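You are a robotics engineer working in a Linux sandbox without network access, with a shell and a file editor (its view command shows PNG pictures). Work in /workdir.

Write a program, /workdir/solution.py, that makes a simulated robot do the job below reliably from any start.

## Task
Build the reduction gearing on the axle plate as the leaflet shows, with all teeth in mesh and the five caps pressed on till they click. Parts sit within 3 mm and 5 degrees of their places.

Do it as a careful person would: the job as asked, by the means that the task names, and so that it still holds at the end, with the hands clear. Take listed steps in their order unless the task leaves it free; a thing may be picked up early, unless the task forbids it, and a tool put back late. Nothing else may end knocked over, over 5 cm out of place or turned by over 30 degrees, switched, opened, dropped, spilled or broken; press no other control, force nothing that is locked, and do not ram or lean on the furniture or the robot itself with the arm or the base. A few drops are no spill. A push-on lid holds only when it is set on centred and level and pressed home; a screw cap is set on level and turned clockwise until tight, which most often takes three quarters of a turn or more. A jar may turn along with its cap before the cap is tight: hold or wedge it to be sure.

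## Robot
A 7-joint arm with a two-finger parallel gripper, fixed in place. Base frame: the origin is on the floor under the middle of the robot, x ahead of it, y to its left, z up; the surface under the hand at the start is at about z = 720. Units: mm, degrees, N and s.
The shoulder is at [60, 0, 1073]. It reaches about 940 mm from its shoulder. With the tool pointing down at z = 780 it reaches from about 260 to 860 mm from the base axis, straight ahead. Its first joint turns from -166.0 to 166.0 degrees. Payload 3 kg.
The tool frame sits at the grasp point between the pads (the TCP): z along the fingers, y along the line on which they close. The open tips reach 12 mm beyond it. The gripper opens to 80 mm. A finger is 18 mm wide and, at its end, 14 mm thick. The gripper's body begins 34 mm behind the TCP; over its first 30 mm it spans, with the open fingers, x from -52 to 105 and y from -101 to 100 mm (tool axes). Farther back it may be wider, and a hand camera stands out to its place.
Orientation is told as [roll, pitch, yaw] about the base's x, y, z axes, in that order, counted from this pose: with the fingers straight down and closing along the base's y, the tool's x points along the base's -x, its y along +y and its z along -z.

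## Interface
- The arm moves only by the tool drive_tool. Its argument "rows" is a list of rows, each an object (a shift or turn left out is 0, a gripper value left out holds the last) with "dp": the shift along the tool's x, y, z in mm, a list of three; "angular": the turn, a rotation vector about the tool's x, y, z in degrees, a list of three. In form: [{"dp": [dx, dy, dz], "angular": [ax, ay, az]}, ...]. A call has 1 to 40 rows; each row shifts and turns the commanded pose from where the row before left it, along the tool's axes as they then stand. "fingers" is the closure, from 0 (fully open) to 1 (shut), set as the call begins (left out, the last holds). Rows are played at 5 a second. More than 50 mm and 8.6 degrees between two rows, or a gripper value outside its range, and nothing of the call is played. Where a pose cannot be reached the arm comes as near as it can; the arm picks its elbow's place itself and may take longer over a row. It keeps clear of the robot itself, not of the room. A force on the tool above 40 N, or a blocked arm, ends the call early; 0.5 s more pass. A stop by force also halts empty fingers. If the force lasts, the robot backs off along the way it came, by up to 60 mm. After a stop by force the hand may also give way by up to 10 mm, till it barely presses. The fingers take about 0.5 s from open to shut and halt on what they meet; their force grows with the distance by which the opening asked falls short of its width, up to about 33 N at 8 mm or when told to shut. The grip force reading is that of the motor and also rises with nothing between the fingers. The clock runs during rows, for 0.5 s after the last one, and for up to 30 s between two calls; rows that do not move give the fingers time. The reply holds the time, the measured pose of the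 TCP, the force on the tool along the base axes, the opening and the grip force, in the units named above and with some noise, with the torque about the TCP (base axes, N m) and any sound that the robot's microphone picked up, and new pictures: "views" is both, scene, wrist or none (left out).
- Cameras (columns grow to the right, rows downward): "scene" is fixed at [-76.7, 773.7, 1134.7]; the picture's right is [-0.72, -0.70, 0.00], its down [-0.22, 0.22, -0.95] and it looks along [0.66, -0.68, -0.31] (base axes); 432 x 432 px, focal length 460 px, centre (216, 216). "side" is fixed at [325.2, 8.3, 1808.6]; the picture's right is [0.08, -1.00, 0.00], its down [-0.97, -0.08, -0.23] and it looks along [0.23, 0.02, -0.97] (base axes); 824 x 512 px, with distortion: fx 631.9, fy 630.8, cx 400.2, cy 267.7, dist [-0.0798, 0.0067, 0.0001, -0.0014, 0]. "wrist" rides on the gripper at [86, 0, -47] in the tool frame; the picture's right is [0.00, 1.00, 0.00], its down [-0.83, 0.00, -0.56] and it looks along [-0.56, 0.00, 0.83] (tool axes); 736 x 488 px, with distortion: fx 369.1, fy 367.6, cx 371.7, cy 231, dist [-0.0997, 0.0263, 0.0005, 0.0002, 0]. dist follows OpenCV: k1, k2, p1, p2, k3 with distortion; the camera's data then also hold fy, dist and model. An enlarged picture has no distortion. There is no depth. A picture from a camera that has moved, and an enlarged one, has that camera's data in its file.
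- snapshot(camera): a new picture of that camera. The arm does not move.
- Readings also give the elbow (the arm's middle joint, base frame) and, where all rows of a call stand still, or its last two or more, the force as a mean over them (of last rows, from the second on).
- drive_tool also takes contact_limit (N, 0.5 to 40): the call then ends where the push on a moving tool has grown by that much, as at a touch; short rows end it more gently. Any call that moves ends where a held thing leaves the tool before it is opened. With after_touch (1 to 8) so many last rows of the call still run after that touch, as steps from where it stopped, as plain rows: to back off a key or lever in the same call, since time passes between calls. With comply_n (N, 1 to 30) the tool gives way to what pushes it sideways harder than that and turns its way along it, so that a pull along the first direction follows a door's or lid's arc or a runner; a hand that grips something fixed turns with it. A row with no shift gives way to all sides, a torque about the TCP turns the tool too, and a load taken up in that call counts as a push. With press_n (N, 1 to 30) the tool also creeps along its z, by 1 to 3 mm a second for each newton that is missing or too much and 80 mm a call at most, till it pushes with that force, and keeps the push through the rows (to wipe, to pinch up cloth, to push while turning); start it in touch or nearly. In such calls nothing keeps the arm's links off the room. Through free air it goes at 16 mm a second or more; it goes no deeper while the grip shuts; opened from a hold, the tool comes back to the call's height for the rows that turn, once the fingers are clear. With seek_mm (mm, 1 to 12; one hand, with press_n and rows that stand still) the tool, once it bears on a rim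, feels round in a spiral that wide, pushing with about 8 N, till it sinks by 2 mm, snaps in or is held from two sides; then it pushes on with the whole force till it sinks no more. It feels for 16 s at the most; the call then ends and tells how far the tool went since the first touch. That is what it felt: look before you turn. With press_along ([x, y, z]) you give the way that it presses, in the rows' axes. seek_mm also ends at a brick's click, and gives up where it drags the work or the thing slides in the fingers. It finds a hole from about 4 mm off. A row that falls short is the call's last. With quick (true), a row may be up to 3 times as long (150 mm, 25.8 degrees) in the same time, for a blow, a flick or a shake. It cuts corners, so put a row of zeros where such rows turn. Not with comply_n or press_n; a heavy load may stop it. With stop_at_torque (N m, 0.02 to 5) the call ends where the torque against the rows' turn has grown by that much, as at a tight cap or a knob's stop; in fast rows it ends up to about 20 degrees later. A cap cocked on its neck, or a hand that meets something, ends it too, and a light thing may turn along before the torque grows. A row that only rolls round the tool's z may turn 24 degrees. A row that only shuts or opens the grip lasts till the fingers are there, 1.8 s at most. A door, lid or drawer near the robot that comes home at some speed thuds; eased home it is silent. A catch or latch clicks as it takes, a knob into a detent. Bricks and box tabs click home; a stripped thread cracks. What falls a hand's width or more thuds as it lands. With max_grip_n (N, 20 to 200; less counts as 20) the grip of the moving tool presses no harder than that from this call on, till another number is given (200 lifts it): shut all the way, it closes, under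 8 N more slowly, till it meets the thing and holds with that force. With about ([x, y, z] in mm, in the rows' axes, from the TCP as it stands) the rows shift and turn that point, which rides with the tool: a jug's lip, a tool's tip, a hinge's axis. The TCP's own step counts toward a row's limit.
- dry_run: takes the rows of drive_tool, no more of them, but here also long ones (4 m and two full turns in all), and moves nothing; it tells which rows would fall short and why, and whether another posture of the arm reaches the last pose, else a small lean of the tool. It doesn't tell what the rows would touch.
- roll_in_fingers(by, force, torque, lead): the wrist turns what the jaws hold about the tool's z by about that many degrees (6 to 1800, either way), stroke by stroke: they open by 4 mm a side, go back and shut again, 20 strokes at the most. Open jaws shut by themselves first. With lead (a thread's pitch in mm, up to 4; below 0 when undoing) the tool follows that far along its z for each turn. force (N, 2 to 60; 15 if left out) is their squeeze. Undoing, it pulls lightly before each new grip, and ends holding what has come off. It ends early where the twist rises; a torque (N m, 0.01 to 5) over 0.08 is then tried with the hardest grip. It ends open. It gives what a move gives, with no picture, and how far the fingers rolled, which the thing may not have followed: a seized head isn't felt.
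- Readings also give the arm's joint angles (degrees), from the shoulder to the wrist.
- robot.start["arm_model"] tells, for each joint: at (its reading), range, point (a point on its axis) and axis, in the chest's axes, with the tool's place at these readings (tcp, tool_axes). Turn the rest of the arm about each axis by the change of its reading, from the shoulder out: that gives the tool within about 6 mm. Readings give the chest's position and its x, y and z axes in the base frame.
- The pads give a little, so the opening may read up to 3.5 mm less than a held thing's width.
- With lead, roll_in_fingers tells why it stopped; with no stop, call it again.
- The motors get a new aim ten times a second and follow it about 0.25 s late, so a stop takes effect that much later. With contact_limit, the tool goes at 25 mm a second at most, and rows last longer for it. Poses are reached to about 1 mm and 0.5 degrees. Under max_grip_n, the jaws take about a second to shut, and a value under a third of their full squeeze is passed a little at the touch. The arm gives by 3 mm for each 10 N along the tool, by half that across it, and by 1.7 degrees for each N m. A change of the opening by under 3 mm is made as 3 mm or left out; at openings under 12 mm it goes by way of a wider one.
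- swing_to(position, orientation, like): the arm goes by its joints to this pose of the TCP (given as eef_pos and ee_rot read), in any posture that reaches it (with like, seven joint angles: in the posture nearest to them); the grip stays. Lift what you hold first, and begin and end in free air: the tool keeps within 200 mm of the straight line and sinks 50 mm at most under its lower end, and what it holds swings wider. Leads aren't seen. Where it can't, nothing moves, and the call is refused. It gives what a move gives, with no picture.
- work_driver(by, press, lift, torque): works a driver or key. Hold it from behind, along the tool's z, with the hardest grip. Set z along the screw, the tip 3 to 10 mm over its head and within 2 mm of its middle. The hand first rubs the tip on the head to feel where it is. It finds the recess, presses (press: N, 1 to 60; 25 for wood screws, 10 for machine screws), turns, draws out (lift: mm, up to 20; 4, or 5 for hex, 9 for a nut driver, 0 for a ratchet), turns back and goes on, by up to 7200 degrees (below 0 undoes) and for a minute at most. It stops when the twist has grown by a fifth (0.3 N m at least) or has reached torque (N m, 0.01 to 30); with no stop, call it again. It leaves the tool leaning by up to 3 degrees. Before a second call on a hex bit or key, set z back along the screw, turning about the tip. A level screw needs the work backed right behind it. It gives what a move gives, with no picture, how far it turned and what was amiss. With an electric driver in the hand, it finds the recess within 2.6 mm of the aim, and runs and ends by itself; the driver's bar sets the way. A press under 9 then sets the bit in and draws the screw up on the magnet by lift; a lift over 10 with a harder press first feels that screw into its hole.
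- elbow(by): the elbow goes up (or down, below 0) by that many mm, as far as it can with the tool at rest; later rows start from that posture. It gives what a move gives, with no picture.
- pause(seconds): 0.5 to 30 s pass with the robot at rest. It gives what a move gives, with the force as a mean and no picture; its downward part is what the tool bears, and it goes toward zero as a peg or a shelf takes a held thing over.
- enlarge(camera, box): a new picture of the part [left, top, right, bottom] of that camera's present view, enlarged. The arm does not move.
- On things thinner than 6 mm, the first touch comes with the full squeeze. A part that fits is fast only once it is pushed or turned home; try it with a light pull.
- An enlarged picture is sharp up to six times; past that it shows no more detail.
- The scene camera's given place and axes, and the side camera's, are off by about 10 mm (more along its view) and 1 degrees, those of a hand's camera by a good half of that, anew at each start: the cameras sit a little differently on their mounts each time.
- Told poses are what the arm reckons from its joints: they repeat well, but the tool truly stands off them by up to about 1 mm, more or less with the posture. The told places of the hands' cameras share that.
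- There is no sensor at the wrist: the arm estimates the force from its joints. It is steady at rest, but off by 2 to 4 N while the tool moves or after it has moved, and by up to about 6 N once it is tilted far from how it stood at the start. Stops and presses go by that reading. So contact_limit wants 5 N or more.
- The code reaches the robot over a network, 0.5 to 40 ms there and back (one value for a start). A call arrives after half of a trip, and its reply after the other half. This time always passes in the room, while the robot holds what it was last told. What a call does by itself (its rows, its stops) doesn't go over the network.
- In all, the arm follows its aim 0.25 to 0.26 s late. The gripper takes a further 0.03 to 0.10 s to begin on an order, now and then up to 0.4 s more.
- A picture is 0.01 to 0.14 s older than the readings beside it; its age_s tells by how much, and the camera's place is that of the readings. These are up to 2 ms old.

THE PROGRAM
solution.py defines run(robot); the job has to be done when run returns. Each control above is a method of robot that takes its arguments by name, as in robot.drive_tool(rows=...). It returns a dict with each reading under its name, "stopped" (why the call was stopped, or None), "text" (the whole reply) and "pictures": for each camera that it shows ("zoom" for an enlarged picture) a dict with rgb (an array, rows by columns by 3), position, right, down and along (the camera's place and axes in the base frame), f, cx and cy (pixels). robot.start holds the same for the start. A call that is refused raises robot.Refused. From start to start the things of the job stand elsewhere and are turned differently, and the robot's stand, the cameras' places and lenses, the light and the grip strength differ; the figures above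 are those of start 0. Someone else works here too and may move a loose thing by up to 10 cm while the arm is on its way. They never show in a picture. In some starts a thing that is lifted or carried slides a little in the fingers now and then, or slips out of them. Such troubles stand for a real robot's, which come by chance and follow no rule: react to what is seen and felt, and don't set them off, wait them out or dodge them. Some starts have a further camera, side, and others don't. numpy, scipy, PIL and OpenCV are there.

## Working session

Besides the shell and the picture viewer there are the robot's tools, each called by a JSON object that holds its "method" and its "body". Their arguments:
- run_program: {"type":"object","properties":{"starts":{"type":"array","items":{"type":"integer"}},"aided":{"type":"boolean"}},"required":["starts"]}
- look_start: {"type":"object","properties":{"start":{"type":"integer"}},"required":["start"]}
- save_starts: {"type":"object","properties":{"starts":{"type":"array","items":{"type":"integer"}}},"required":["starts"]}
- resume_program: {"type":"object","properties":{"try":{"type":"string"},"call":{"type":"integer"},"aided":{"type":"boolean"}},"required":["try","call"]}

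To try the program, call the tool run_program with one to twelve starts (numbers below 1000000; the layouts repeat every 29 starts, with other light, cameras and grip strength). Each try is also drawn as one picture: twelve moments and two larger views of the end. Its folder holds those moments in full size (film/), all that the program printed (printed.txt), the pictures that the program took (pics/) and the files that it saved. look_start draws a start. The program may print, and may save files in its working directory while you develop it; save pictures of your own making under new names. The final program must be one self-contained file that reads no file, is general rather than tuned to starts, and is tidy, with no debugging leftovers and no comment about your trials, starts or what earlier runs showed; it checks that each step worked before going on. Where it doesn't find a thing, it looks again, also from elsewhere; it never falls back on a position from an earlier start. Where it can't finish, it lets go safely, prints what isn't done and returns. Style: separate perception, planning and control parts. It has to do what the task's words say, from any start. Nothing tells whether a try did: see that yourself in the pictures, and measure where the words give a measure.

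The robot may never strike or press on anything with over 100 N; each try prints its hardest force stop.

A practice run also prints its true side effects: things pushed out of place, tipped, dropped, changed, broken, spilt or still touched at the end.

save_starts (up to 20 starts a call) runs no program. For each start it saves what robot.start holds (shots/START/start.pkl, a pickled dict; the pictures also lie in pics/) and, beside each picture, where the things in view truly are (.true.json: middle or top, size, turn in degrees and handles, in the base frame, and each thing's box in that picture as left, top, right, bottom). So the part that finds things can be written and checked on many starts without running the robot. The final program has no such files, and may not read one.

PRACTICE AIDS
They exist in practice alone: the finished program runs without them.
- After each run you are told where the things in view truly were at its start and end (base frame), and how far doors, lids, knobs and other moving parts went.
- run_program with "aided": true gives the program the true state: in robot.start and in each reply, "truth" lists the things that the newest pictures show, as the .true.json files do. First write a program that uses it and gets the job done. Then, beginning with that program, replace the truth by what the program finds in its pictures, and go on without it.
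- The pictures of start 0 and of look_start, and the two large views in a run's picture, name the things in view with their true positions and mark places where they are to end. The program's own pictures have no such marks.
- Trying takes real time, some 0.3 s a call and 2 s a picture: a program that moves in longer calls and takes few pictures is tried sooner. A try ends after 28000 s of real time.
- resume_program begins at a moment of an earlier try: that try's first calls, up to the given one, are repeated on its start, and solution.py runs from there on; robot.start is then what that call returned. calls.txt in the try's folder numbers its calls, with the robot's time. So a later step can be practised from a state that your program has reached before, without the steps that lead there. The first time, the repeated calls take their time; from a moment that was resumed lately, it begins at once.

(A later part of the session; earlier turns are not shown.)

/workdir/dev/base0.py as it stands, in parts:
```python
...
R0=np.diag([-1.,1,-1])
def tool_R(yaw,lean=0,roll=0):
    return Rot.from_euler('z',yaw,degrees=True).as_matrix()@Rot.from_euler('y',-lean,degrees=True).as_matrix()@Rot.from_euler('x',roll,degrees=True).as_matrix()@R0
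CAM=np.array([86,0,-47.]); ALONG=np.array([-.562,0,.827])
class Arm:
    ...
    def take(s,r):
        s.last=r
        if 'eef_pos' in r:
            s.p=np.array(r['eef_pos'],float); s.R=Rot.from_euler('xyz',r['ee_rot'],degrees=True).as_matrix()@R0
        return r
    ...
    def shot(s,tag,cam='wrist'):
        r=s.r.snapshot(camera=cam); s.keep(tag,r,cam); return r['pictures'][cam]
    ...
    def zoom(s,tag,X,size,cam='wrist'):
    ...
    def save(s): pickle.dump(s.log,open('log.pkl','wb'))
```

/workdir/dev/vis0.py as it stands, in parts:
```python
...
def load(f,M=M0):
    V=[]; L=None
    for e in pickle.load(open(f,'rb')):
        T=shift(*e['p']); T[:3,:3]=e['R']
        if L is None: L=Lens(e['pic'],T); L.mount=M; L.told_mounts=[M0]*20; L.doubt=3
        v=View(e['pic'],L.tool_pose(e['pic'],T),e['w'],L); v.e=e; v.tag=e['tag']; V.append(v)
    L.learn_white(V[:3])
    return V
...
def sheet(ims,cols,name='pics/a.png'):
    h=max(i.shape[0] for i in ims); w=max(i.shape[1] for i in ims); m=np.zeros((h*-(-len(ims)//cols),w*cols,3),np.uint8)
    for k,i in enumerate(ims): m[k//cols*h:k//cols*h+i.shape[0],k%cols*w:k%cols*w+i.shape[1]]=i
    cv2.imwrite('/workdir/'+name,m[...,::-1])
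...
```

{"method": "run_program", "body": {"starts": [1], "aided": true}}

```text
start 1: the program ran to its end; ended at 409 s after 364 calls; force stops 0; side effects: none; picture: runs/010_start1/film.png
truly, at the start (base frame, mm): axle plate middle [680.0, 205.0, 756.0], turned -5.0 degrees; short spacer middle [739.0, 355.0, 725.0], turned 7.0 degrees; short spacer middle [489.0, 383.0, 725.0], turned 122.0 degrees; medium spacer middle [407.0, 206.0, 729.0], turned -155.0 degrees; long spacer middle [540.0, 248.0, 733.0], turned 68.0 degrees; extra long spacer middle [662.0, 310.0, 737.0], turned 144.0 degrees; hand crank middle [401.0, 371.0, 749.0], turned 104.0 degrees; red gear middle [576.0, 84.0, 727.0], turned 94.0 degrees; yellow gear middle [654.0, 73.0, 727.0], turned 15.0 degrees; green gear middle [502.0, 67.0, 727.0], turned -118.0 degrees; blue gear middle [584.0, -87.0, 727.0], turned 92.0 degrees; axle cap middle [429.0, 124.0, 727.0], turned -42.0 degrees; axle cap middle [641.0, -35.0, 727.0], turned 76.0 degrees; axle cap middle [484.0, -82.0, 727.0], turned 102.0 degrees; axle cap middle [646.0, -99.0, 727.0], turned -69.0 degrees; axle cap middle [664.0, -166.0, 727.0], turned 52.0 degrees
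truly, at the end (base frame, mm): axle plate middle [680.0, 205.0, 756.0], turned -5.0 degrees; short spacer middle [628.0, 203.0, 738.0], turned 3.0 degrees; short spacer middle [659.0, 214.0, 738.0], turned 106.0 degrees; medium spacer middle [688.0, 197.0, 742.0], turned 177.0 degrees; long spacer middle [723.0, 209.0, 746.0], turned 63.0 degrees; extra long spacer middle [755.0, 190.0, 750.0], turned 152.0 degrees; hand crank middle [615.0, 203.0, 772.0], turned -2.0 degrees; red gear middle [659.0, 214.0, 750.0], turned 149.0 degrees; yellow gear middle [688.0, 196.0, 758.0], turned -6.0 degrees; green gear middle [722.0, 209.0, 766.0], turned -93.0 degrees; blue gear middle [755.0, 190.0, 774.0], turned 101.0 degrees; axle cap middle [628.0, 203.0, 790.0], turned -47.0 degrees; axle cap middle [658.0, 214.0, 766.0], turned 71.0 degrees; axle cap middle [688.0, 197.0, 774.0], turned 98.0 degrees; axle cap middle [722.0, 209.0, 782.0], turned -73.0 degrees; axle cap middle [756.0, 190.0, 790.0], turned 49.0 degrees
 []
axle cap [646.0, -99.0, 727.0] -69.0 0
  grip err [-0.2  0.2 -0.4] F [0.2, 0.5, -0.1] M [-0.05, 0.09, -0.31] w 13.6 None []
  lift err [-0.1  0.6 -0.4] F [-0.4, -0.2, -2.3] M [-0.08, 0.09, -0.25] w 13.6 None []
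plate [680.0, 205.0, 756.0] -5.0
  hover err [-0.   0.1  0. ] F [-0.4, -0.8, -0.4] M [0.1, 0.05, -0.22] w 13.6 None []
  down err [-0.   0.3  7.6] F [0.0, -0.7, -2.3] M [-0.04, 0.12, -0.18] w 13.6 stopped in row 9: the force on the tool changed by as much as was asked; the commanded pose now lies on the row's line, as far along as the tool got []
    z 6.5 [0.2, -0.7, -1.0] 13.6 None None
    z 5.5 [0.2, -0.9, -0.6] 13.6 None None
    z 4.6 [0.3, -0.7, -0.4] 13.6 None None
    z 3.4 [0.2, -0.7, 0.1] 13.6 None None
    z 3.1 [-0.3, -1.1, 1.7] 13.6 None None
    z 3.0 [-1.2, -1.4, 4.1] 13.6 None None
    z 3.0 [-2.4, -1.6, 6.3] 13.6 None None
    z 3.0 [-3.2, -2.0, 7.8] 13.6 None None
    z 2.9 [-5.1, -2.5, 11.7] 13.6 None None
    z 2.4 [-5.5, -2.8, 12.9] 13.8 None None
    z 1.7 [-5.6, -3.1, 12.9] 13.8 None None
    z 1.4 [-6.4, -3.5, 14.7] 13.8 None None
    z 0.4 [-6.7, -3.8, 15.5] 13.8 None None
    z -0.1 [-5.6, -3.6, 16.2] 13.8 None None
  open err [0.4 0.2 0. ] F [-0.1, -1.5, 0.1] M [-0.06, -0.05, -0.11] w 24.8 None []
axle cap [664.0, -166.0, 727.0] 52.0 0
  grip err [ 0.5 -0.2  0.8] F [-0.5, 1.2, 0.4] M [-0.22, -0.04, -0.11] w 14.0 None []
  lift err [-0.7 -0.2 -0.3] F [-0.3, -0.7, -1.9] M [-0.11, 0.09, -0.21] w 14.0 None []
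plate [680.0, 205.0, 756.0] -5.0
  hover err [0.  0.5 0.1] F [0.2, -0.2, -0.9] M [0.01, 0.05, -0.05] w 14.0 None []
  down err [0.4 0.1 3.7] F [0.6, 0.4, 0.1] M [-0.13, 0.0, 0.2] w 14.0 stopped in row 10: the force on the tool changed by as much as was asked; the commanded pose now lies on the row's line, as far along as the tool got []
    z 3.6 [1.0, 0.0, 2.7] 14.0 None None
    z 3.6 [0.2, -0.1, 4.3] 14.0 None None
    z 3.5 [-1.7, -0.3, 7.7] 14.0 None None
    z 3.4 [0.0, -0.1, 9.0] 14.0 None None
    z 3.3 [-0.8, -0.5, 10.9] 14.0 None None
    z 3.2 [-1.7, -0.7, 12.3] 14.0 None None
    z 3.2 [-2.8, -1.2, 14.5] 14.0 None None
    z 2.0 [-2.8, -1.1, 13.2] 14.0 None None
    z 2.0 [-6.4, -1.8, 17.2] 14.0 None None
    z 2.0 [-8.8, -2.2, 20.9] 14.0 None None
    z 2.0 [-6.3, -1.9, 21.8] 14.0 None None
    z 1.9 [-7.5, -2.1, 23.3] 14.0 None None
    z 1.9 [-8.2, -2.6, 25.2] 14.0 None None
    z 1.9 [-9.4, -2.7, 27.1] 14.0 None None
  open err [ 0.   0.  -0.5] F [0.7, 0.3, -0.3] M [-0.01, 0.16, -0.32] w 25.0 None []
```

```bash
cd /workdir && grep -v -E "^  (grip|lift|hover|open)|^plate" runs/010_start1/printed.txt | sed 's/stopped in row \([0-9]*\): the force.*got/STOP\1/; s/M \[[^]]*\]//; s/None//g' | cut -c1-130 | head -120
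```

```text
short spacer [739.0, 355.0, 725.0] 7.0 0
  down err [0.4 0.3 1.3] F [-1.2, -0.4, 0.7]  w 15.0  []
short spacer [489.0, 383.0, 725.0] 122.0 0
  down err [0.3 0.2 0.5] F [0.5, -0.1, 0.4]  w 14.4 STOP16 []
medium spacer [407.0, 206.0, 729.0] -155.0 0
  down err [0.2 0.5 0.7] F [0.1, 1.1, 2.0]  w 14.4  []
long spacer [540.0, 248.0, 733.0] 68.0 0
  down err [0.1 0.1 0.7] F [0.9, 0.2, 1.6]  w 14.4  []
extra long spacer [662.0, 310.0, 737.0] 144.0 0
  down err [-0.2 -0.2  1.4] F [-0.4, -0.3, -0.4]  w 14.4  []
red gear [576.0, 84.0, 727.0] 94.0 0
  down err [0.3 0.4 0.4] F [0.4, 0.4, 1.7]  w 26.4  []
[{'name': 'red gear', 'centre': [658.0, 214.0, 750.0], 'size': [44.0, 44.0, 15.0], 'yaw': 100.0, 'tilt': 0, 'foot_top_z': [743.0, 
yellow gear [654.0, 73.0, 727.0] 15.0 0
  down err [ 0.3  0.3 23.5] F [-0.3, -0.8, 1.5]  w 26.4 STOP7 []
  again err [-0.1  0.3  7.5] F [0.3, -0.6, 0.0]  w 26.4 STOP22 []
  again err [-0.3  0.1  7.5] F [0.0, -0.7, -0.3]  w 26.4 STOP7 []
  again err [-0.2  0.1  7.1] F [0.5, -0.4, -1.4]  w 26.4 STOP6 []
  again err [-0.   0.3  1. ] F [0.6, -0.5, 0.1]  w 26.4 STOP12 []
[{'name': 'yellow gear', 'centre': [688.0, 196.0, 758.0], 'size': [48.0, 47.0, 15.0], 'yaw': 17.0, 'tilt': 0, 'foot_top_z': [751.0
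green gear [502.0, 67.0, 727.0] -118.0 0
  down err [0.6 0.1 4.9] F [-0.3, -0.3, 0.7]  w 25.8 STOP18 []
  again err [0.6 0.2 5.1] F [-0.1, -0.8, -0.3]  w 25.8 STOP4 []
  again err [0.5 0.1 4.9] F [0.3, -0.2, 0.3]  w 25.8 STOP7 []
  again err [0.6 0.5 4.9] F [0.3, 0.4, 0.0]  w 25.8 STOP6 []
  again err [0.4 0.4 4.7] F [-0.2, 0.5, -0.1]  w 25.8 STOP6 []
  again err [0.5 0.4 4.6] F [0.2, 0.5, 0.1]  w 25.8 STOP6 []
  again err [0.4 0.4 4.7] F [-0.5, 0.2, 0.4]  w 25.8 STOP6 []
  again err [0.6 0.5 4.5] F [0.4, -0.2, 0.3]  w 25.8 STOP6 []
  again err [0.2 0.4 4.7] F [0.6, -1.0, 0.9]  w 25.8 STOP7 []
  again err [0.3 0.5 4.6] F [0.9, -0.3, 0.8]  w 25.8 STOP5 []
  again err [0.4 0.1 4.5] F [0.0, 0.6, 0.2]  w 25.8 STOP6 []
[{'name': 'green gear', 'centre': [722.0, 209.0, 766.0], 'size': [52.0, 52.0, 15.0], 'yaw': -93.0, 'tilt': 0, 'foot_top_z': [759.0
blue gear [584.0, -87.0, 727.0] 92.0 0
  down err [ 0.  -0.2  6.8] F [0.9, 0.1, 0.8]  w 26.4 STOP16 []
  again err [-0.2  0.   1. ] F [1.3, 0.4, 2.0]  w 26.4  []
[{'name': 'blue gear', 'centre': [755.0, 190.0, 774.0], 'size': [56.0, 56.0, 15.0], 'yaw': 101.0, 'tilt': 0, 'foot_top_z': [767.0,
hand crank [401.0, 371.0, 749.0] 104.0 0
  down err [0.1 0.5 5.9] F [-1.0, -0.5, 0.5]  w 17.2 STOP29 []
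  again err [0.1 0.2 0.6] F [-0.9, 0.9, -0.1]  w 17.2 STOP6 []
axle cap [429.0, 124.0, 727.0] -42.0 0
  down err [-0.1  0.4  3.1] F [0.5, 0.3, 0.2]  w 14.2 STOP11 []
    z 3.0 [0.5, 0.1, 2.0] 14.2  
    z 3.0 [-0.3, 0.1, 3.7] 14.2  
    z 2.9 [-2.4, -1.0, 8.3] 14.2  
    z 2.8 [-3.5, -1.5, 10.6] 14.2  
    z 2.7 [-4.2, -1.7, 12.5] 14.2  
    z 1.9 [-5.3, -1.7, 13.6] 14.2  
    z 1.9 [-5.0, -1.7, 15.0] 14.2  
    z 1.9 [-7.1, -2.6, 19.4] 14.2  
    z 1.9 [-8.1, -3.0, 21.3] 14.2  
    z 1.8 [-8.8, -3.3, 23.2] 14.2  
    z 1.8 [-9.7, -3.8, 25.4] 14.2  
    z 1.7 [-10.8, -3.9, 27.6] 14.2  
axle cap [641.0, -35.0, 727.0] 76.0 0
  down err [-0.1  0.1  3.4] F [0.3, 0.3, -1.2]  w 14.0 STOP10 []
    z 3.3 [0.0, 0.4, 1.1] 14.0  
    z 3.3 [-0.8, 0.0, 3.2] 14.0  
    z 3.2 [-3.0, -0.6, 7.8] 14.0  
    z 3.2 [-3.8, -0.7, 9.7] 14.0  
    z 3.2 [-4.7, 0.3, 11.6] 14.0  
    z 3.1 [-5.8, -1.6, 14.0] 14.0  
    z 3.1 [-6.8, -0.4, 15.7] 14.0  
    z 3.1 [-7.9, -0.7, 18.1] 14.0  
    z 1.9 [-8.8, -2.9, 20.2] 14.0  
    z 1.9 [-9.8, -3.2, 22.7] 14.0  
    z 1.9 [-10.8, -3.5, 24.7] 14.0  
    z 1.9 [-11.6, -4.1, 26.7] 14.0  
    z 1.8 [-12.6, -4.1, 28.9] 14.0  
axle cap [484.0, -82.0, 727.0] 102.0 0
  down err [0.2 0.4 3.4] F [0.2, -0.5, 0.9]  w 14.0 STOP11 []
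    z 3.4 [0.5, -0.4, 3.0] 14.0  
    z 3.3 [-0.2, -0.7, 4.7] 14.0  
    z 3.2 [-2.8, -1.5, 9.1] 14.0  
    z 3.2 [-3.5, -1.7, 10.9] 14.0  
    z 3.1 [-4.4, -1.9, 13.1] 14.0  
    z 3.0 [-3.6, -1.8, 12.3] 14.0  
    z 2.0 [-5.1, -2.2, 15.0] 14.0  
    z 2.0 [-6.2, -2.5, 16.8] 14.0  
    z 1.9 [-7.9, -3.1, 20.9] 14.0  
    z 1.9 [-8.9, -3.3, 22.9] 14.0  
    z 1.8 [-10.1, -3.8, 25.0] 14.0  
    z 1.9 [-11.2, -4.1, 27.0] 14.0  
    z 1.8 [-12.4, -4.3, 29.2] 14.0  
axle cap [646.0, -99.0, 727.0] -69.0 0
  down err [-0.   0.3  7.6] F [0.0, -0.7, -2.3]  w 13.6 STOP9 []
    z 6.5 [0.2, -0.7, -1.0] 13.6  
    z 5.5 [0.2, -0.9, -0.6] 13.6  
    z 4.6 [0.3, -0.7, -0.4] 13.6  
    z 3.4 [0.2, -0.7, 0.1] 13.6  
    z 3.1 [-0.3, -1.1, 1.7] 13.6  
    z 3.0 [-1.2, -1.4, 4.1] 13.6  
    z 3.0 [-2.4, -1.6, 6.3] 13.6  
    z 3.0 [-3.2, -2.0, 7.8] 13.6  
    z 2.9 [-5.1, -2.5, 11.7] 13.6  
    z 2.4 [-5.5, -2.8, 12.9] 13.8  
    z 1.7 [-5.6, -3.1, 12.9] 13.8  
    z 1.4 [-6.4, -3.5, 14.7] 13.8  
    z 0.4 [-6.7, -3.8, 15.5] 13.8  
    z -0.1 [-5.6, -3.6, 16.2] 13.8  
axle cap [664.0, -166.0, 727.0] 52.0 0
  down err [0.4 0.1 3.7] F [0.6, 0.4, 0.1]  w 14.0 STOP10 []
    z 3.6 [1.0, 0.0, 2.7] 14.0  
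    z 3.6 [0.2, -0.1, 4.3] 14.0  
    z 3.5 [-1.7, -0.3, 7.7] 14.0  
    z 3.4 [0.0, -0.1, 9.0] 14.0  
    z 3.3 [-0.8, -0.5, 10.9] 14.0  
    z 3.2 [-1.7, -0.7, 12.3] 14.0  
    z 3.2 [-2.8, -1.2, 14.5] 14.0  
    z 2.0 [-2.8, -1.1, 13.2] 14.0  
    z 2.0 [-6.4, -1.8, 17.2] 14.0  
    z 2.0 [-8.8, -2.2, 20.9] 14.0  
    z 2.0 [-6.3, -1.9, 21.8] 14.0  
    z 1.9 [-7.5, -2.1, 23.3] 14.0  
    z 1.9 [-8.2, -2.6, 25.2] 14.0  
    z 1.9 [-9.4, -2.7, 27.1] 14.0  
```

```bash
cd /workdir && python - <<'EOF'
import pickle,sys
sys.path.insert(0,'dev')
from vis0 import *
L=pickle.load(open('runs/010_start1/log.pkl','rb'))
print([e['tag'] for e in L])
idx=[0,1,8,10]+[i for i,e in enumerate(L) if e['tag'] in('hover crank',)]+[len(L)-k for k in (10,9,8,7,5,3,1)]
sheet([cv2.resize(L[i]['pic']['rgb'],None,fx=.6,fy=.6,interpolation=cv2.INTER_AREA) for i in idx],4)
EOF
```

```text
['hover short spacer', 'after', 'hover short spacer', 'after', 'hover medium spacer', 'after', 'hover long spacer', 'after', 'hover extra long spacer', 'after', 'hover red gear', 'after', 'hover yellow gear', 'blocked', 'blocked', 'blocked', 'blocked', 'after', 'hover green gear', 'blocked', 'blocked', 'blocked', 'blocked', 'blocked', 'blocked', 'blocked', 'blocked', 'blocked', 'blocked', 'after', 'hover blue gear', 'blocked', 'after', 'hover crank', 'after', 'hover cap', 'after', 'hover cap', 'after', 'hover cap', 'after', 'hover cap', 'after', 'hover cap', 'after']
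```

View /workdir/pics/a.png

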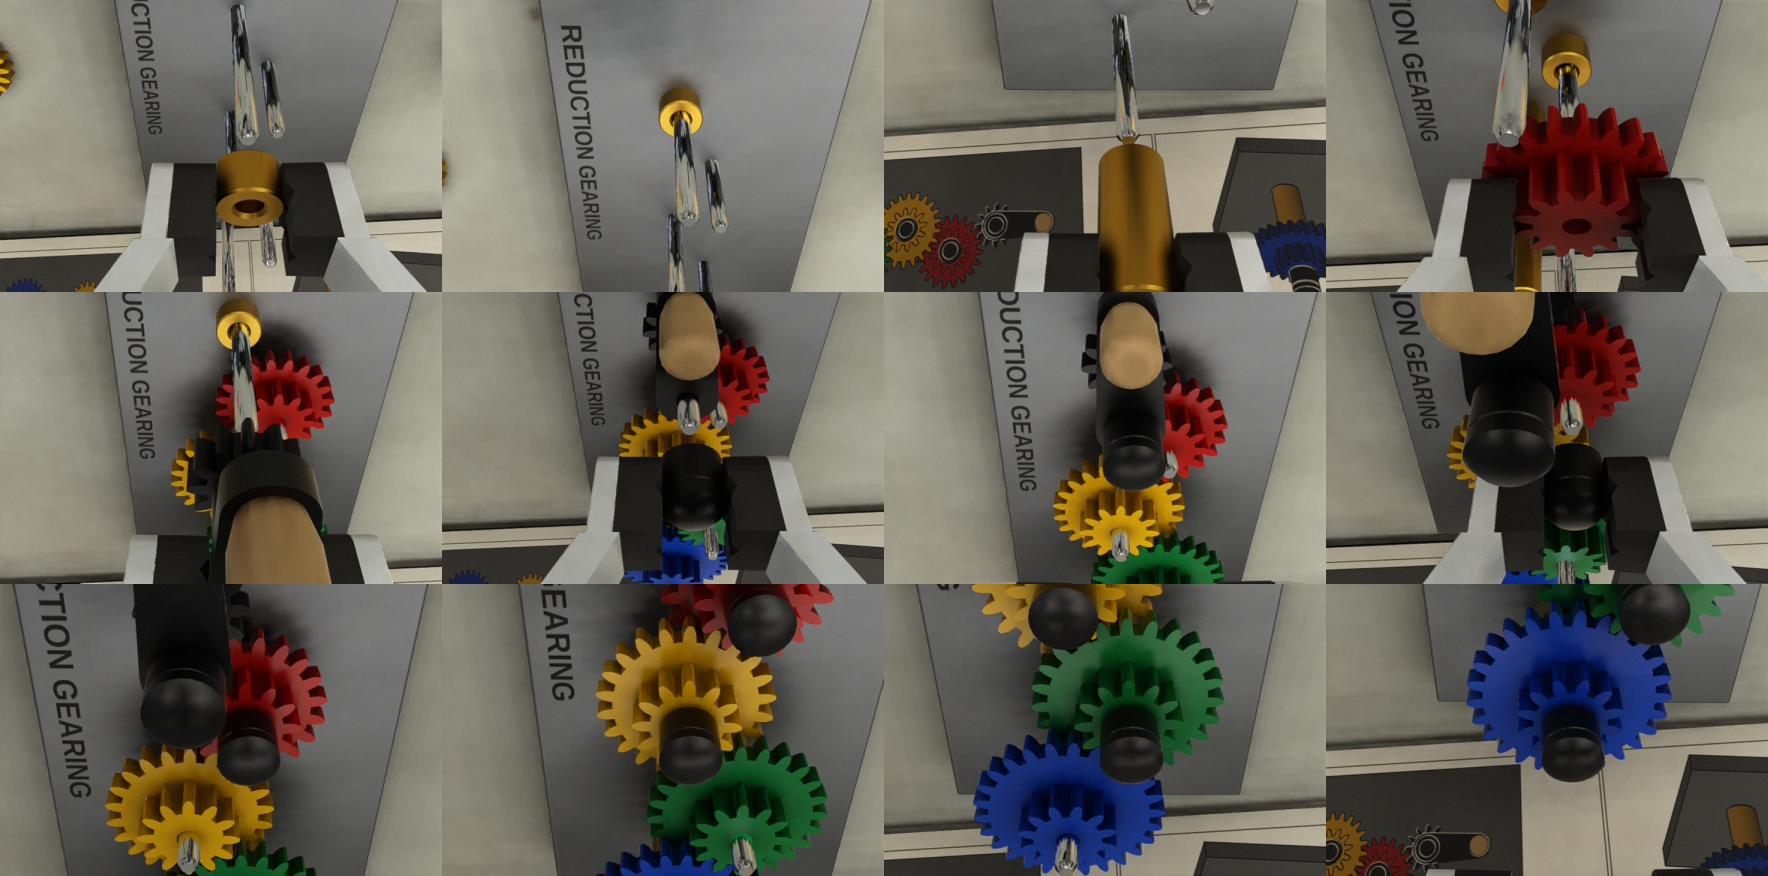

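```bash
cd /workdir && grep -n -E "enlarge" runs/010_start1/calls.txt | tail -12; grep -A6 -E "^green gear|^blue gear" runs/010_start1/printed.txt | cut -c1-140; python - <<'EOF'
import pickle,sys
sys.path.insert(0,'dev')
from vis0 import *
L=pickle.load(open('runs/010_start1/log.pkl','rb'))
idx=[12,14,18,19,30,len(L)-4]
sheet([cv2.resize(L[i]['pic']['rgb'],None,fx=.7,fy=.7,interpolation=cv2.INTER_AREA) for i in idx],3)
for e in L:
    if e['tag'].startswith('hover'):
        t=min(e['truth'],key=lambda t:np.linalg.norm(np.array(t['centre'])-e['p']+[0,0,8])); print(e['tag'],t['name'],(np.array(t['centre'])-e['p']).round(1),t['tilt'],t['yaw'])
EOF
```

```text
211:211 234.7 s enlarge
218:218 246.4 s enlarge
229:229 258.5 s enlarge
246:246 277.4 s enlarge
257:257 289.6 s enlarge
275:275 309.6 s enlarge
286:286 322.0 s enlarge
304:304 342.0 s enlarge
315:315 354.8 s enlarge
334:334 375.4 s enlarge
345:345 388.5 s enlarge
364:364 409.4 s enlarge
green gear [502.0, 67.0, 727.0] -118.0 0
  grip err [ 0.3  0.1 -0.1] F [0.0, -0.5, -0.4] M [-0.3, 0.22, -0.18] w 26.4 None []
  lift err [-0.5  0.1  0. ] F [0.7, 0.7, -2.7] M [-0.2, 0.05, -0.11] w 26.4 None []
plate [680.0, 205.0, 756.0] -5.0
  hover err [-0.5 -0.  -0.4] F [-0.2, -0.2, 0.1] M [-0.07, 0.12, -0.09] w 26.4 None []
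  down err [0.6 0.1 4.9] F [-0.3, -0.3, 0.7] M [-0.22, -0.08, -0.09] w 25.8 stopped in row 18: the force on the tool changed by as much as w
  again err [0.6 0.2 5.1] F [-0.1, -0.8, -0.3] M [-0.05, 0.03, -0.17] w 25.8 stopped in row 4: the force on the tool changed by as much as w
--
blue gear [584.0, -87.0, 727.0] 92.0 0
  grip err [0.1 0.  0.1] F [-0.5, -0.8, 0.3] M [-0.2, 0.21, -0.33] w 26.4 None []
  lift err [0.3 0.2 0.2] F [0.6, 0.4, -1.7] M [-0.15, 0.23, -0.22] w 26.4 None []
plate [680.0, 205.0, 756.0] -5.0
  hover err [-0.1  0.5  0.3] F [0.6, -1.2, -0.7] M [0.02, 0.23, -0.24] w 26.4 None []
  down err [ 0.  -0.2  6.8] F [0.9, 0.1, 0.8] M [-0.15, 0.2, -0.04] w 26.4 stopped in row 16: the force on the tool changed by as much as wa
  again err [-0.2  0.   1. ] F [1.3, 0.4, 2.0] M [-0.16, 0.39, -0.05] w 26.4 None []
hover short spacer short spacer [ 0.  -0.5 -9.3] 0 3.0
hover short spacer short spacer [-0.6  0.  -8.6] 0 106.0
hover medium spacer medium spacer [ 0.1 -0.1 -8.8] 1 -161.0
hover long spacer long spacer [ -0.5   0.1 -13.1] 1 63.0
hover extra long spacer extra long spacer [  0.3   0.5 -17.4] 1 139.0
hover red gear red gear [ -0.3   0.4 -11.4] 0 100.0
hover yellow gear yellow gear [ -0.1   0.2 -12.3] 0 10.0
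hover green gear green gear [  0.2   0.1 -12.1] 0 -110.0
hover blue gear blue gear [  0.4  -0.2 -11.8] 0 100.0
hover crank hand crank [-12.6   0.5  -7.2] 0 -5.0
hover cap axle cap [ 0.4  0.1 -8.1] 1 -47.0
hover cap axle cap [ 0.5 -0.3 -7.9] 0 71.0
hover cap axle cap [ 0.2  0.3 -7.8] 0 97.0
hover cap axle cap [ 0.7  0.  -8. ] 0 -74.0
hover cap axle cap [-0.7 -0.2 -8.1] 0 48.0
```

View /workdir/pics/a.png

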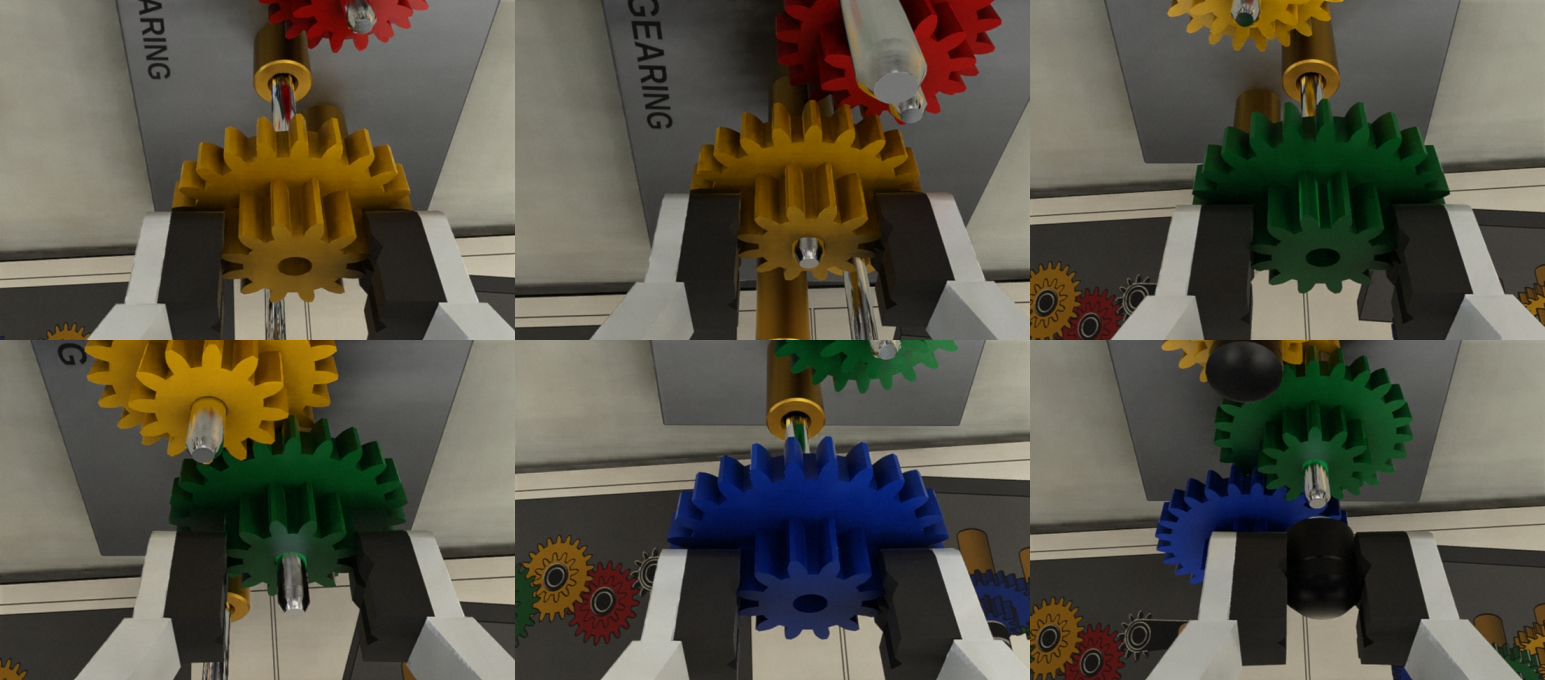

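```bash
cd /workdir && cat > dev/e7.py <<'EOF'
def run(robot):
    a=Arm(robot)
    def dz(d,n=1,still=0,**k):
        r=a.take(robot.drive_tool(rows=[{'dp':[0,0,d/n]}]*n+[{}]*still,**k)); print(a.p,r['wrist_force'],r['grip_width'],(r['stopped'] or '')[:20],[k for k in r if k not in keys]); return r
    keys=list(robot.start); print(keys)
    dz(19,10,1,contact_limit=6); dz(0,fingers=1-25/80); dz(-18); dz(0,fingers=1); dz(12,6,1,contact_limit=6)
    for k in range(13):
        z=a.p[2]; r=dz(1.2,1,2)
        if z-a.p[2]>.6: print(r['text'])
        if r['wrist_force'][2]>30: break
    dz(-22,4)
    r=dz(12,6,1,contact_limit=6)
    r=dz(0,1,10,press_n=28); print(r['text'])
    dz(-22,4)
    r=dz(12,6,1,contact_limit=6)
    r=dz(0,1,10,press_n=28,comply_n=3); print(r['text'])
    dz(-30,4)
EOF
cat dev/base0.py dev/e7.py > solution.py
```

```text
(no output)
```

{"method": "resume_program", "body": {"try": "010_start1", "call": 227, "aided": true}}

```text
start 1: the program ran to its end; ended at 292 s after 25 calls; force stops 0; side effects: none; picture: runs/011_start1/film.png
truly, at the start (base frame, mm): axle plate middle [680.0, 205.0, 756.0], turned -5.0 degrees; short spacer middle [739.0, 355.0, 725.0], turned 7.0 degrees; short spacer middle [489.0, 383.0, 725.0], turned 122.0 degrees; medium spacer middle [407.0, 206.0, 729.0], turned -155.0 degrees; long spacer middle [540.0, 248.0, 733.0], turned 68.0 degrees; extra long spacer middle [662.0, 310.0, 737.0], turned 144.0 degrees; hand crank middle [401.0, 371.0, 749.0], turned 104.0 degrees; red gear middle [576.0, 84.0, 727.0], turned 94.0 degrees; yellow gear middle [654.0, 73.0, 727.0], turned 15.0 degrees; green gear middle [502.0, 67.0, 727.0], turned -118.0 degrees; blue gear middle [584.0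, -87.0, 727.0], turned 92.0 degrees; axle cap middle [429.0, 124.0, 727.0], turned -42.0 degrees; axle cap middle [641.0, -35.0, 727.0], turned 76.0 degrees; axle cap middle [484.0, -82.0, 727.0], turned 102.0 degrees; axle cap middle [646.0, -99.0, 727.0], turned -69.0 degrees; axle cap middle [664.0, -166.0, 727.0], turned 52.0 degrees
truly, at the end (base frame, mm): axle plate middle [680.0, 205.0, 756.0], turned -5.0 degrees; short spacer middle [628.0, 203.0, 738.0], turned 3.0 degrees; short spacer middle [658.0, 214.0, 738.0], turned 106.0 degrees; medium spacer middle [688.0, 197.0, 742.0], turned 177.0 degrees; long spacer middle [722.0, 209.0, 746.0], turned 63.0 degrees; extra long spacer middle [755.0, 190.0, 750.0], turned 152.0 degrees; hand crank middle [615.0, 203.0, 772.0], turned -2.0 degrees; red gear middle [658.0, 214.0, 750.0], turned 148.0 degrees; yellow gear middle [688.0, 196.0, 758.0], turned -6.0 degrees; green gear middle [722.0, 209.0, 766.0], turned -93.0 degrees; blue gear middle [755.0, 190.0, 774.0], turned 101.0 degrees; axle cap middle [593.0, 291.0, 727.0], turned 3.0 degrees; axle cap middle [641.0, -35.0, 727.0], turned 76.0 degrees; axle cap middle [484.0, -82.0, 727.0], turned 102.0 degrees; axle cap middle [646.0, -99.0, 727.0], turned -69.0 degrees; axle cap middle [664.0, -166.0, 727.0], turned 52.0 degrees
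0.4]
mean force: [0.19, 0.22, 0.27]
moment: [-0.07, 0.2, 0.02]
grip_width: 0.0
gripper_force: 18.6
joint angles: [19.2, 29.5, 0.4, 115.6, -0.6, 35.0, 25.0]
elbow: [273.9, 74.8, 1307.0]
joints allow a turn about the tool's z of: [130.0, -270.0]
chest position: [0.0, -0.1, 1073.2]
chest axes: [[1.0, 0.0, 0.0], [0.0, 1.0, 0.0], [0.0, 0.0, 1.0]]
[627.8 202.2 831.9] [0.0, 0.4, 0.2] 0.0  ['mean force', "joints allow a turn about the tool's z of"]
time_s: 278.4
eef_pos: [627.8, 202.2, 831.9]
ee_rot: [-0.2, 0.0, -5.0]
wrist_force: [0.0, 0.4, 0.2]
mean force: [0.09, 0.34, 0.26]
moment: [-0.12, 0.16, 0.05]
grip_width: 0.0
gripper_force: 18.5
joint angles: [19.2, 29.6, 0.4, 115.6, -0.6, 34.9, 25.0]
elbow: [274.8, 75.2, 1307.1]
joints allow a turn about the tool's z of: [130.0, -270.0]
chest position: [0.0, -0.1, 1073.2]
chest axes: [[1.0, 0.0, 0.0], [0.0, 1.0, 0.0], [0.0, 0.0, 1.0]]
[627.7 202.5 853.2] [0.6, -0.2, -2.9] 0.0  ["joints allow a turn about the tool's z of"]
[627.8 202.8 841.2] [0.3, -0.2, 0.6] 0.0  ["joints allow a turn about the tool's z of"]
[628.5 202.9 804.2] [-9.3, -3.4, 27.5] 0.0  ['mean force', "joints allow a turn about the tool's z of"]
time_s: 284.4
eef_pos: [628.5, 202.9, 804.2]
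ee_rot: [0.0, -0.3, -5.0]
wrist_force: [-9.3, -3.4, 27.5]
mean force: [-3.71, -1.11, 11.78]
moment: [-0.18, 0.35, -0.11]
grip_width: 0.0
gripper_force: 18.6
joint angles: [19.2, 33.2, 0.4, 114.9, -0.7, 31.7, 25.2]
elbow: [288.1, 80.0, 1291.8]
joints allow a turn about the tool's z of: [130.0, -270.0]
chest position: [-0.7, -0.5, 1073.1]
chest axes: [[1.0, 0.0, 0.0008], [0.0, 1.0, 0.0003], [-0.0008, -0.0003, 1.0]]
[627.2 202.8 812.2] [-0.7, -0.2, -2.2] 0.0  ["joints allow a turn about the tool's z of"]
[627.8 202.8 804.1] [-0.5, 0.4, 0.5] 0.0 stopped in row 7: th ["joints allow a turn about the tool's z of", 'stopped in row 7']
[628.4 202.9 804.1] [-2.8, -0.8, 27.7] 0.0  ['mean force', "joints allow a turn about the tool's z of"]
time_s: 290.3
eef_pos: [628.4, 202.9, 804.1]
ee_rot: [0.3, -0.9, -4.9]
wrist_force: [-2.8, -0.8, 27.7]
mean force: [-3.99, -1.06, 24.74]
moment: [-0.14, 0.16, -0.13]
grip_width: 0.0
gripper_force: 18.7
joint angles: [19.2, 33.0, 0.4, 115.4, -0.7, 30.8, 25.1]
elbow: [288.1, 80.1, 1293.0]
joints allow a turn about the tool's z of: [130.0, -270.0]
chest position: [-0.5, -0.1, 1073.0]
chest axes: [[1.0, 0.0, 0.0006], [0.0, 1.0, 0.0002], [-0.0006, -0.0002, 1.0]]
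[624.5 201.  818.7] [0.0, 0.3, -2.8] 0.0  ["joints allow a turn about the tool's z of"]
```

```bash
cd /workdir && grep -E "^\[" runs/011_start1/printed.txt | cut -c1-260 | sed 's/"joints allow[^"]*"//' | head -24; sed -n 218,230p runs/010_start1/calls.txt
```

```text
['stopped', 'text', 'time_s', 'eef_pos', 'ee_rot', 'wrist_force', 'moment', 'grip_width', 'gripper_force', 'joint angles', 'elbow', 'chest position', 'chest axes', 'truth', 'pictures', 'arm_model']
[627.6 202.8 840.9] [0.8, 0.6, 0.0] 14.2  []
[627.6 202.8 841. ] [1.0, 0.5, 0.0] 25.2  ['mean force', ]
[627.3 202.4 858.8] [0.3, 0.8, -2.8] 25.2  []
[627.4 202.4 858.9] [0.4, 1.0, -2.6] 0.0  ['mean force', ]
[627.4 202.3 847.4] [0.1, 0.6, 0.1] 0.0  []
[627.5 202.5 846.1] [0.5, 0.2, 0.0] 0.0  ['mean force', ]
[627.4 202.3 845. ] [0.8, 0.1, 0.0] 0.0  ['mean force', ]
[627.5 202.4 843.6] [1.1, 0.2, -0.1] 0.0  ['mean force', ]
[627.6 202.3 842.8] [1.0, 0.4, 0.1] 0.0  ['mean force', ]
[627.5 202.3 841.3] [1.1, 0.0, -0.2] 0.0  ['mean force', ]
[627.7 202.3 839.9] [0.7, 0.0, -0.4] 0.0  ['mean force', ]
[627.8 202.3 838.8] [1.1, 0.1, -0.4] 0.0  ['mean force', ]
[627.7 202.3 837.7] [1.1, 0.2, -0.2] 0.0  ['mean force', ]
[627.7 202.2 836.5] [0.8, 0.0, -0.2] 0.0  ['mean force', ]
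[627.8 202.4 835.2] [0.6, -0.1, 0.0] 0.0  ['mean force', ]
[627.5 202.2 834.2] [0.5, 0.1, 0.2] 0.0  ['mean force', ]
[627.7 202.2 832.9] [0.0, 0.2, 0.4] 0.0  ['mean force', ]
[627.8 202.2 831.9] [0.0, 0.4, 0.2] 0.0  ['mean force', ]
[627.7 202.5 853.2] [0.6, -0.2, -2.9] 0.0  []
[627.8 202.8 841.2] [0.3, -0.2, 0.6] 0.0  []
[628.5 202.9 804.2] [-9.3, -3.4, 27.5] 0.0  ['mean force', ]
[627.2 202.8 812.2] [-0.7, -0.2, -2.2] 0.0  []
[627.8 202.8 804.1] [-0.5, 0.4, 0.5] 0.0 stopped in row 7: th [, 'stopped in row 7']
218 246.4 s enlarge
219 246.4 s snapshot
220 247.7 s drive_tool
221 249.6 s swing_to
222 250.7 s drive_tool
223 252.6 s drive_tool
224 253.5 s drive_tool
225 255.0 s drive_tool
226 255.1 s snapshot
227 257.0 s swing_to
228 258.5 s drive_tool
229 258.5 s enlarge
230 261.3 s drive_tool
```

```bash
cd /workdir && cat > dev/e7.py <<'EOF'
def run(robot):
    a=Arm(robot)
    def dz(d,n=1,still=0,**k):
        r=a.take(robot.drive_tool(rows=[{'dp':[0,0,d/n]}]*n+[{}]*still,**k)); print(a.p,r['wrist_force'],r['grip_width'],[l[:70] for l in r['text'].split('\n') if not any(l.startswith(k) for k in keys)],[k for k in r if k not in keys]); return r
    keys=list(robot.start)+['mean force',"joints allow a turn about the tool's z of"]
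    dz(19,10,1,contact_limit=6); dz(0,fingers=1-25/80); dz(-18); dz(0,fingers=1); dz(12,6,1,contact_limit=6)
    for k in range(13):
        z=a.p[2]; r=dz(1.2,1,2)
        if r['wrist_force'][2]>30: break
    dz(-30,4)
EOF
cat dev/base0.py dev/e7.py > solution.py
```

```text
(no output)
```

{"method": "resume_program", "body": {"try": "010_start1", "call": 228, "aided": true}}

```text
start 1: the program ran to its end; ended at 281 s after 19 calls; force stops 0; side effects: none; picture: runs/012_start1/film.png
truly, at the start (base frame, mm): axle plate middle [680.0, 205.0, 756.0], turned -5.0 degrees; short spacer middle [739.0, 355.0, 725.0], turned 7.0 degrees; short spacer middle [489.0, 383.0, 725.0], turned 122.0 degrees; medium spacer middle [407.0, 206.0, 729.0], turned -155.0 degrees; long spacer middle [540.0, 248.0, 733.0], turned 68.0 degrees; extra long spacer middle [662.0, 310.0, 737.0], turned 144.0 degrees; hand crank middle [401.0, 371.0, 749.0], turned 104.0 degrees; red gear middle [576.0, 84.0, 727.0], turned 94.0 degrees; yellow gear middle [654.0, 73.0, 727.0], turned 15.0 degrees; green gear middle [502.0, 67.0, 727.0], turned -118.0 degrees; blue gear middle [584.0, -87.0, 727.0], turned 92.0 degrees; axle cap middle [429.0, 124.0, 727.0], turned -42.0 degrees; axle cap middle [641.0, -35.0, 727.0], turned 76.0 degrees; axle cap middle [484.0, -82.0, 727.0], turned 102.0 degrees; axle cap middle [646.0, -99.0, 727.0], turned -69.0 degrees; axle cap middle [664.0, -166.0, 727.0], turned 52.0 degrees
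truly, at the end (base frame, mm): axle plate middle [680.0, 205.0, 756.0], turned -5.0 degrees; extra long spacer middle [755.0, 190.0, 750.0], turned 152.0 degrees; hand crank middle [615.0, 203.0, 772.0], turned -2.0 degrees; red gear middle [658.0, 214.0, 750.0], turned 149.0 degrees; yellow gear middle [688.0, 196.0, 758.0], turned -6.0 degrees; green gear middle [722.0, 209.0, 766.0], turned -93.0 degrees; blue gear middle [755.0, 190.0, 774.0], turned 101.0 degrees; axle cap middle [628.0, 203.0, 790.0], turned -47.0 degrees; axle cap middle [641.0, -35.0, 727.0], turned 76.0 degrees; axle cap middle [484.0, -82.0, 727.0], turned 102.0 degrees; axle cap middle [646.0, -99.0, 727.0], turned -69.0 degrees; axle cap middle [664.0, -166.0, 727.0], turned 52.0 degrees; peg board middle [620.0, 450.0, 735.0], turned -90.0 degrees; leaflet middle [909.0, 200.0, 853.0], turned -90.0 degrees
[627.4 202.9 799. ] [0.1, -0.3, -0.3] 14.2 [] ['stopped in row 10']
[627.4 202.8 799. ] [0.3, -0.4, -0.4] 25.2 [] []
[627.5 203.1 817. ] [-0.1, -0.7, -3.0] 25.2 [] []
[627.5 203.  817. ] [0.0, -0.7, -3.0] 0.0 [] []
[627.3 203.  810.4] [-0.5, 0.1, -0.5] 0.0 [] ['stopped in row 5']
[627.3 203.1 810.3] [-0.2, -0.2, 1.7] 0.0 [] []
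[627.4 203.1 810.3] [-1.2, -0.3, 3.8] 0.0 [] []
[627.4 203.1 810.2] [-3.0, -1.2, 7.9] 0.0 [] []
[627.4 203.1 810.1] [-3.8, -1.3, 10.0] 0.0 [] []
[627.5 203.2 810. ] [-4.7, -1.8, 11.9] 0.0 [] []
[627.3 203.  809.1] [-5.1, -1.5, 12.8] 0.0 ['heard: snap'] ['heard']
[627.3 203.  809.1] [-5.3, 0.0, 14.2] 0.0 [] []
[627.3 203.  809.1] [-6.4, -0.4, 16.3] 0.0 [] []
[627.3 203.1 809.1] [-8.1, -0.9, 20.6] 0.0 [] []
[627.3 203.1 809. ] [-9.0, -1.4, 22.9] 0.0 [] []
[627.3 203.2 809. ] [-9.9, -1.4, 24.8] 0.0 [] []
[627.2 203.2 809. ] [-11.1, -2.0, 27.0] 0.0 [] []
[627.2 203.3 809. ] [-11.9, -2.1, 28.9] 0.0 [] []
[627.7 202.4 824.7] [-0.2, -0.5, -3.3] 0.0 [] []
```

```bash
cd /workdir && python - <<'EOF'
import pickle,glob,json
seen={}
for f in sorted(glob.glob('runs/*/log.pkl')):
    for e in pickle.load(open(f,'rb')):
        for t in (e.get('truth') or []):
            if t['name'] in('peg board','leaflet') or not any(k in t['name'] for k in ('gear','spacer','cap','crank','plate')): seen[(int(f.split('start')[1].split('/')[0]),t['name'])]=(t['centre'],t['size'],t['yaw'],t['tilt'],t['foot_top_z'])
for k,v in sorted(seen.items()): print(k,v)
EOF
python - <<'EOF'
import sys; sys.path.insert(0,'/workdir/dev')
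from vis0 import *
ims=[]
for s,k in ((3,4),(4,4),(6,1),(7,4),(11,1),(13,4)):
    V=load(f'/workdir/runs/008_start{s}/log.pkl'); ims.append(cv2.resize(V[k].rgb,None,fx=.75,fy=.75,interpolation=cv2.INTER_AREA))
sheet(ims,3)
EOF
```

```text
(no output)
```

View /workdir/pics/a.png

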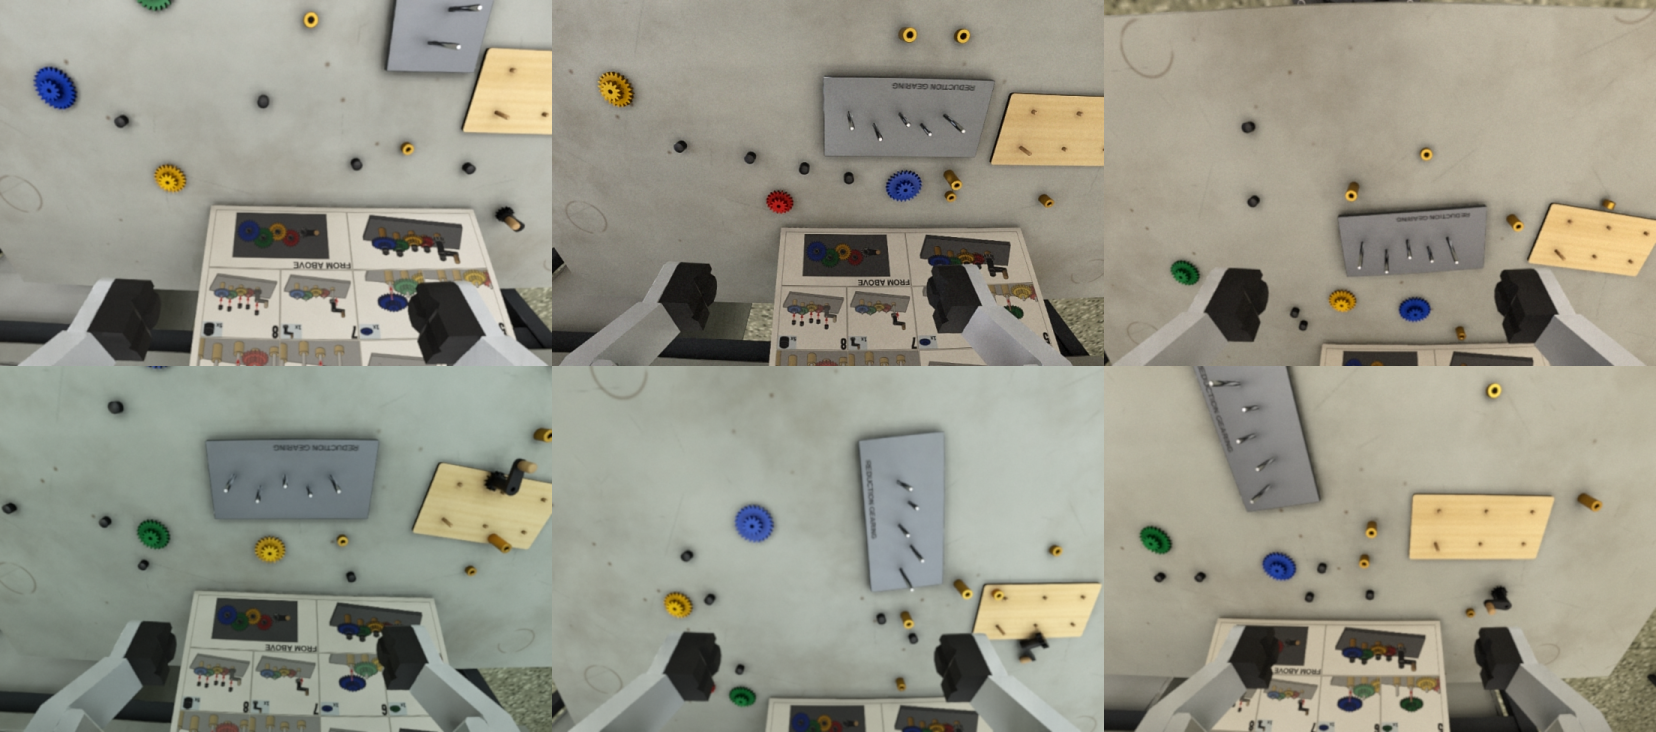

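```bash
cd /workdir && cat > dev/e7.py <<'EOF'
def run(robot):
    a=Arm(robot)
    def swing(p,yaw,lean=0):
        R=tool_R(yaw,lean); az=np.degrees(np.arctan2(p[1],p[0]-60)); q7=(az-yaw+225)%360-225
        try: r=a.take(robot.swing_to(position=list(map(float,p)),orientation=Rot.from_matrix(R@R0).as_euler('xyz',degrees=True).tolist(),like=[az,20,0,120,0,40,float(np.clip(q7,-205,115))]))
        except robot.Refused as e: print('refused',p,yaw,lean,e); return False
        return True
    def look(c,d,yaw,lean=0): return swing(np.array(c)-tool_R(yaw,lean)@(CAM+d*ALONG),yaw,lean)
    def dz(d,n=1,still=0,**k): return a.take(robot.drive_tool(rows=[{'dp':[0,0,d/n]}]*n+[{}]*still,**k))
    dz(19,10,1,contact_limit=6); dz(0,fingers=1-25/80); dz(-80,4); dz(0,fingers=0)
    for yaw in (0,90,-60):
        look([620,450,726],260,yaw); a.zoom('board',[620,450,726],170)
    for p in ([560,200,1030],[560,-150,1000],[560,500,1000]):
        swing(p,np.degrees(np.arctan2(200-p[1],909-p[0])),50); a.shot('leaf')
    a.shot('s','scene')
    print({t['name']:t for e in a.log for t in e['truth'] if t['name'] in('peg board','leaflet')})
    a.save()
EOF
cat dev/base0.py dev/e7.py > solution.py
```

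```text
(no output)
```

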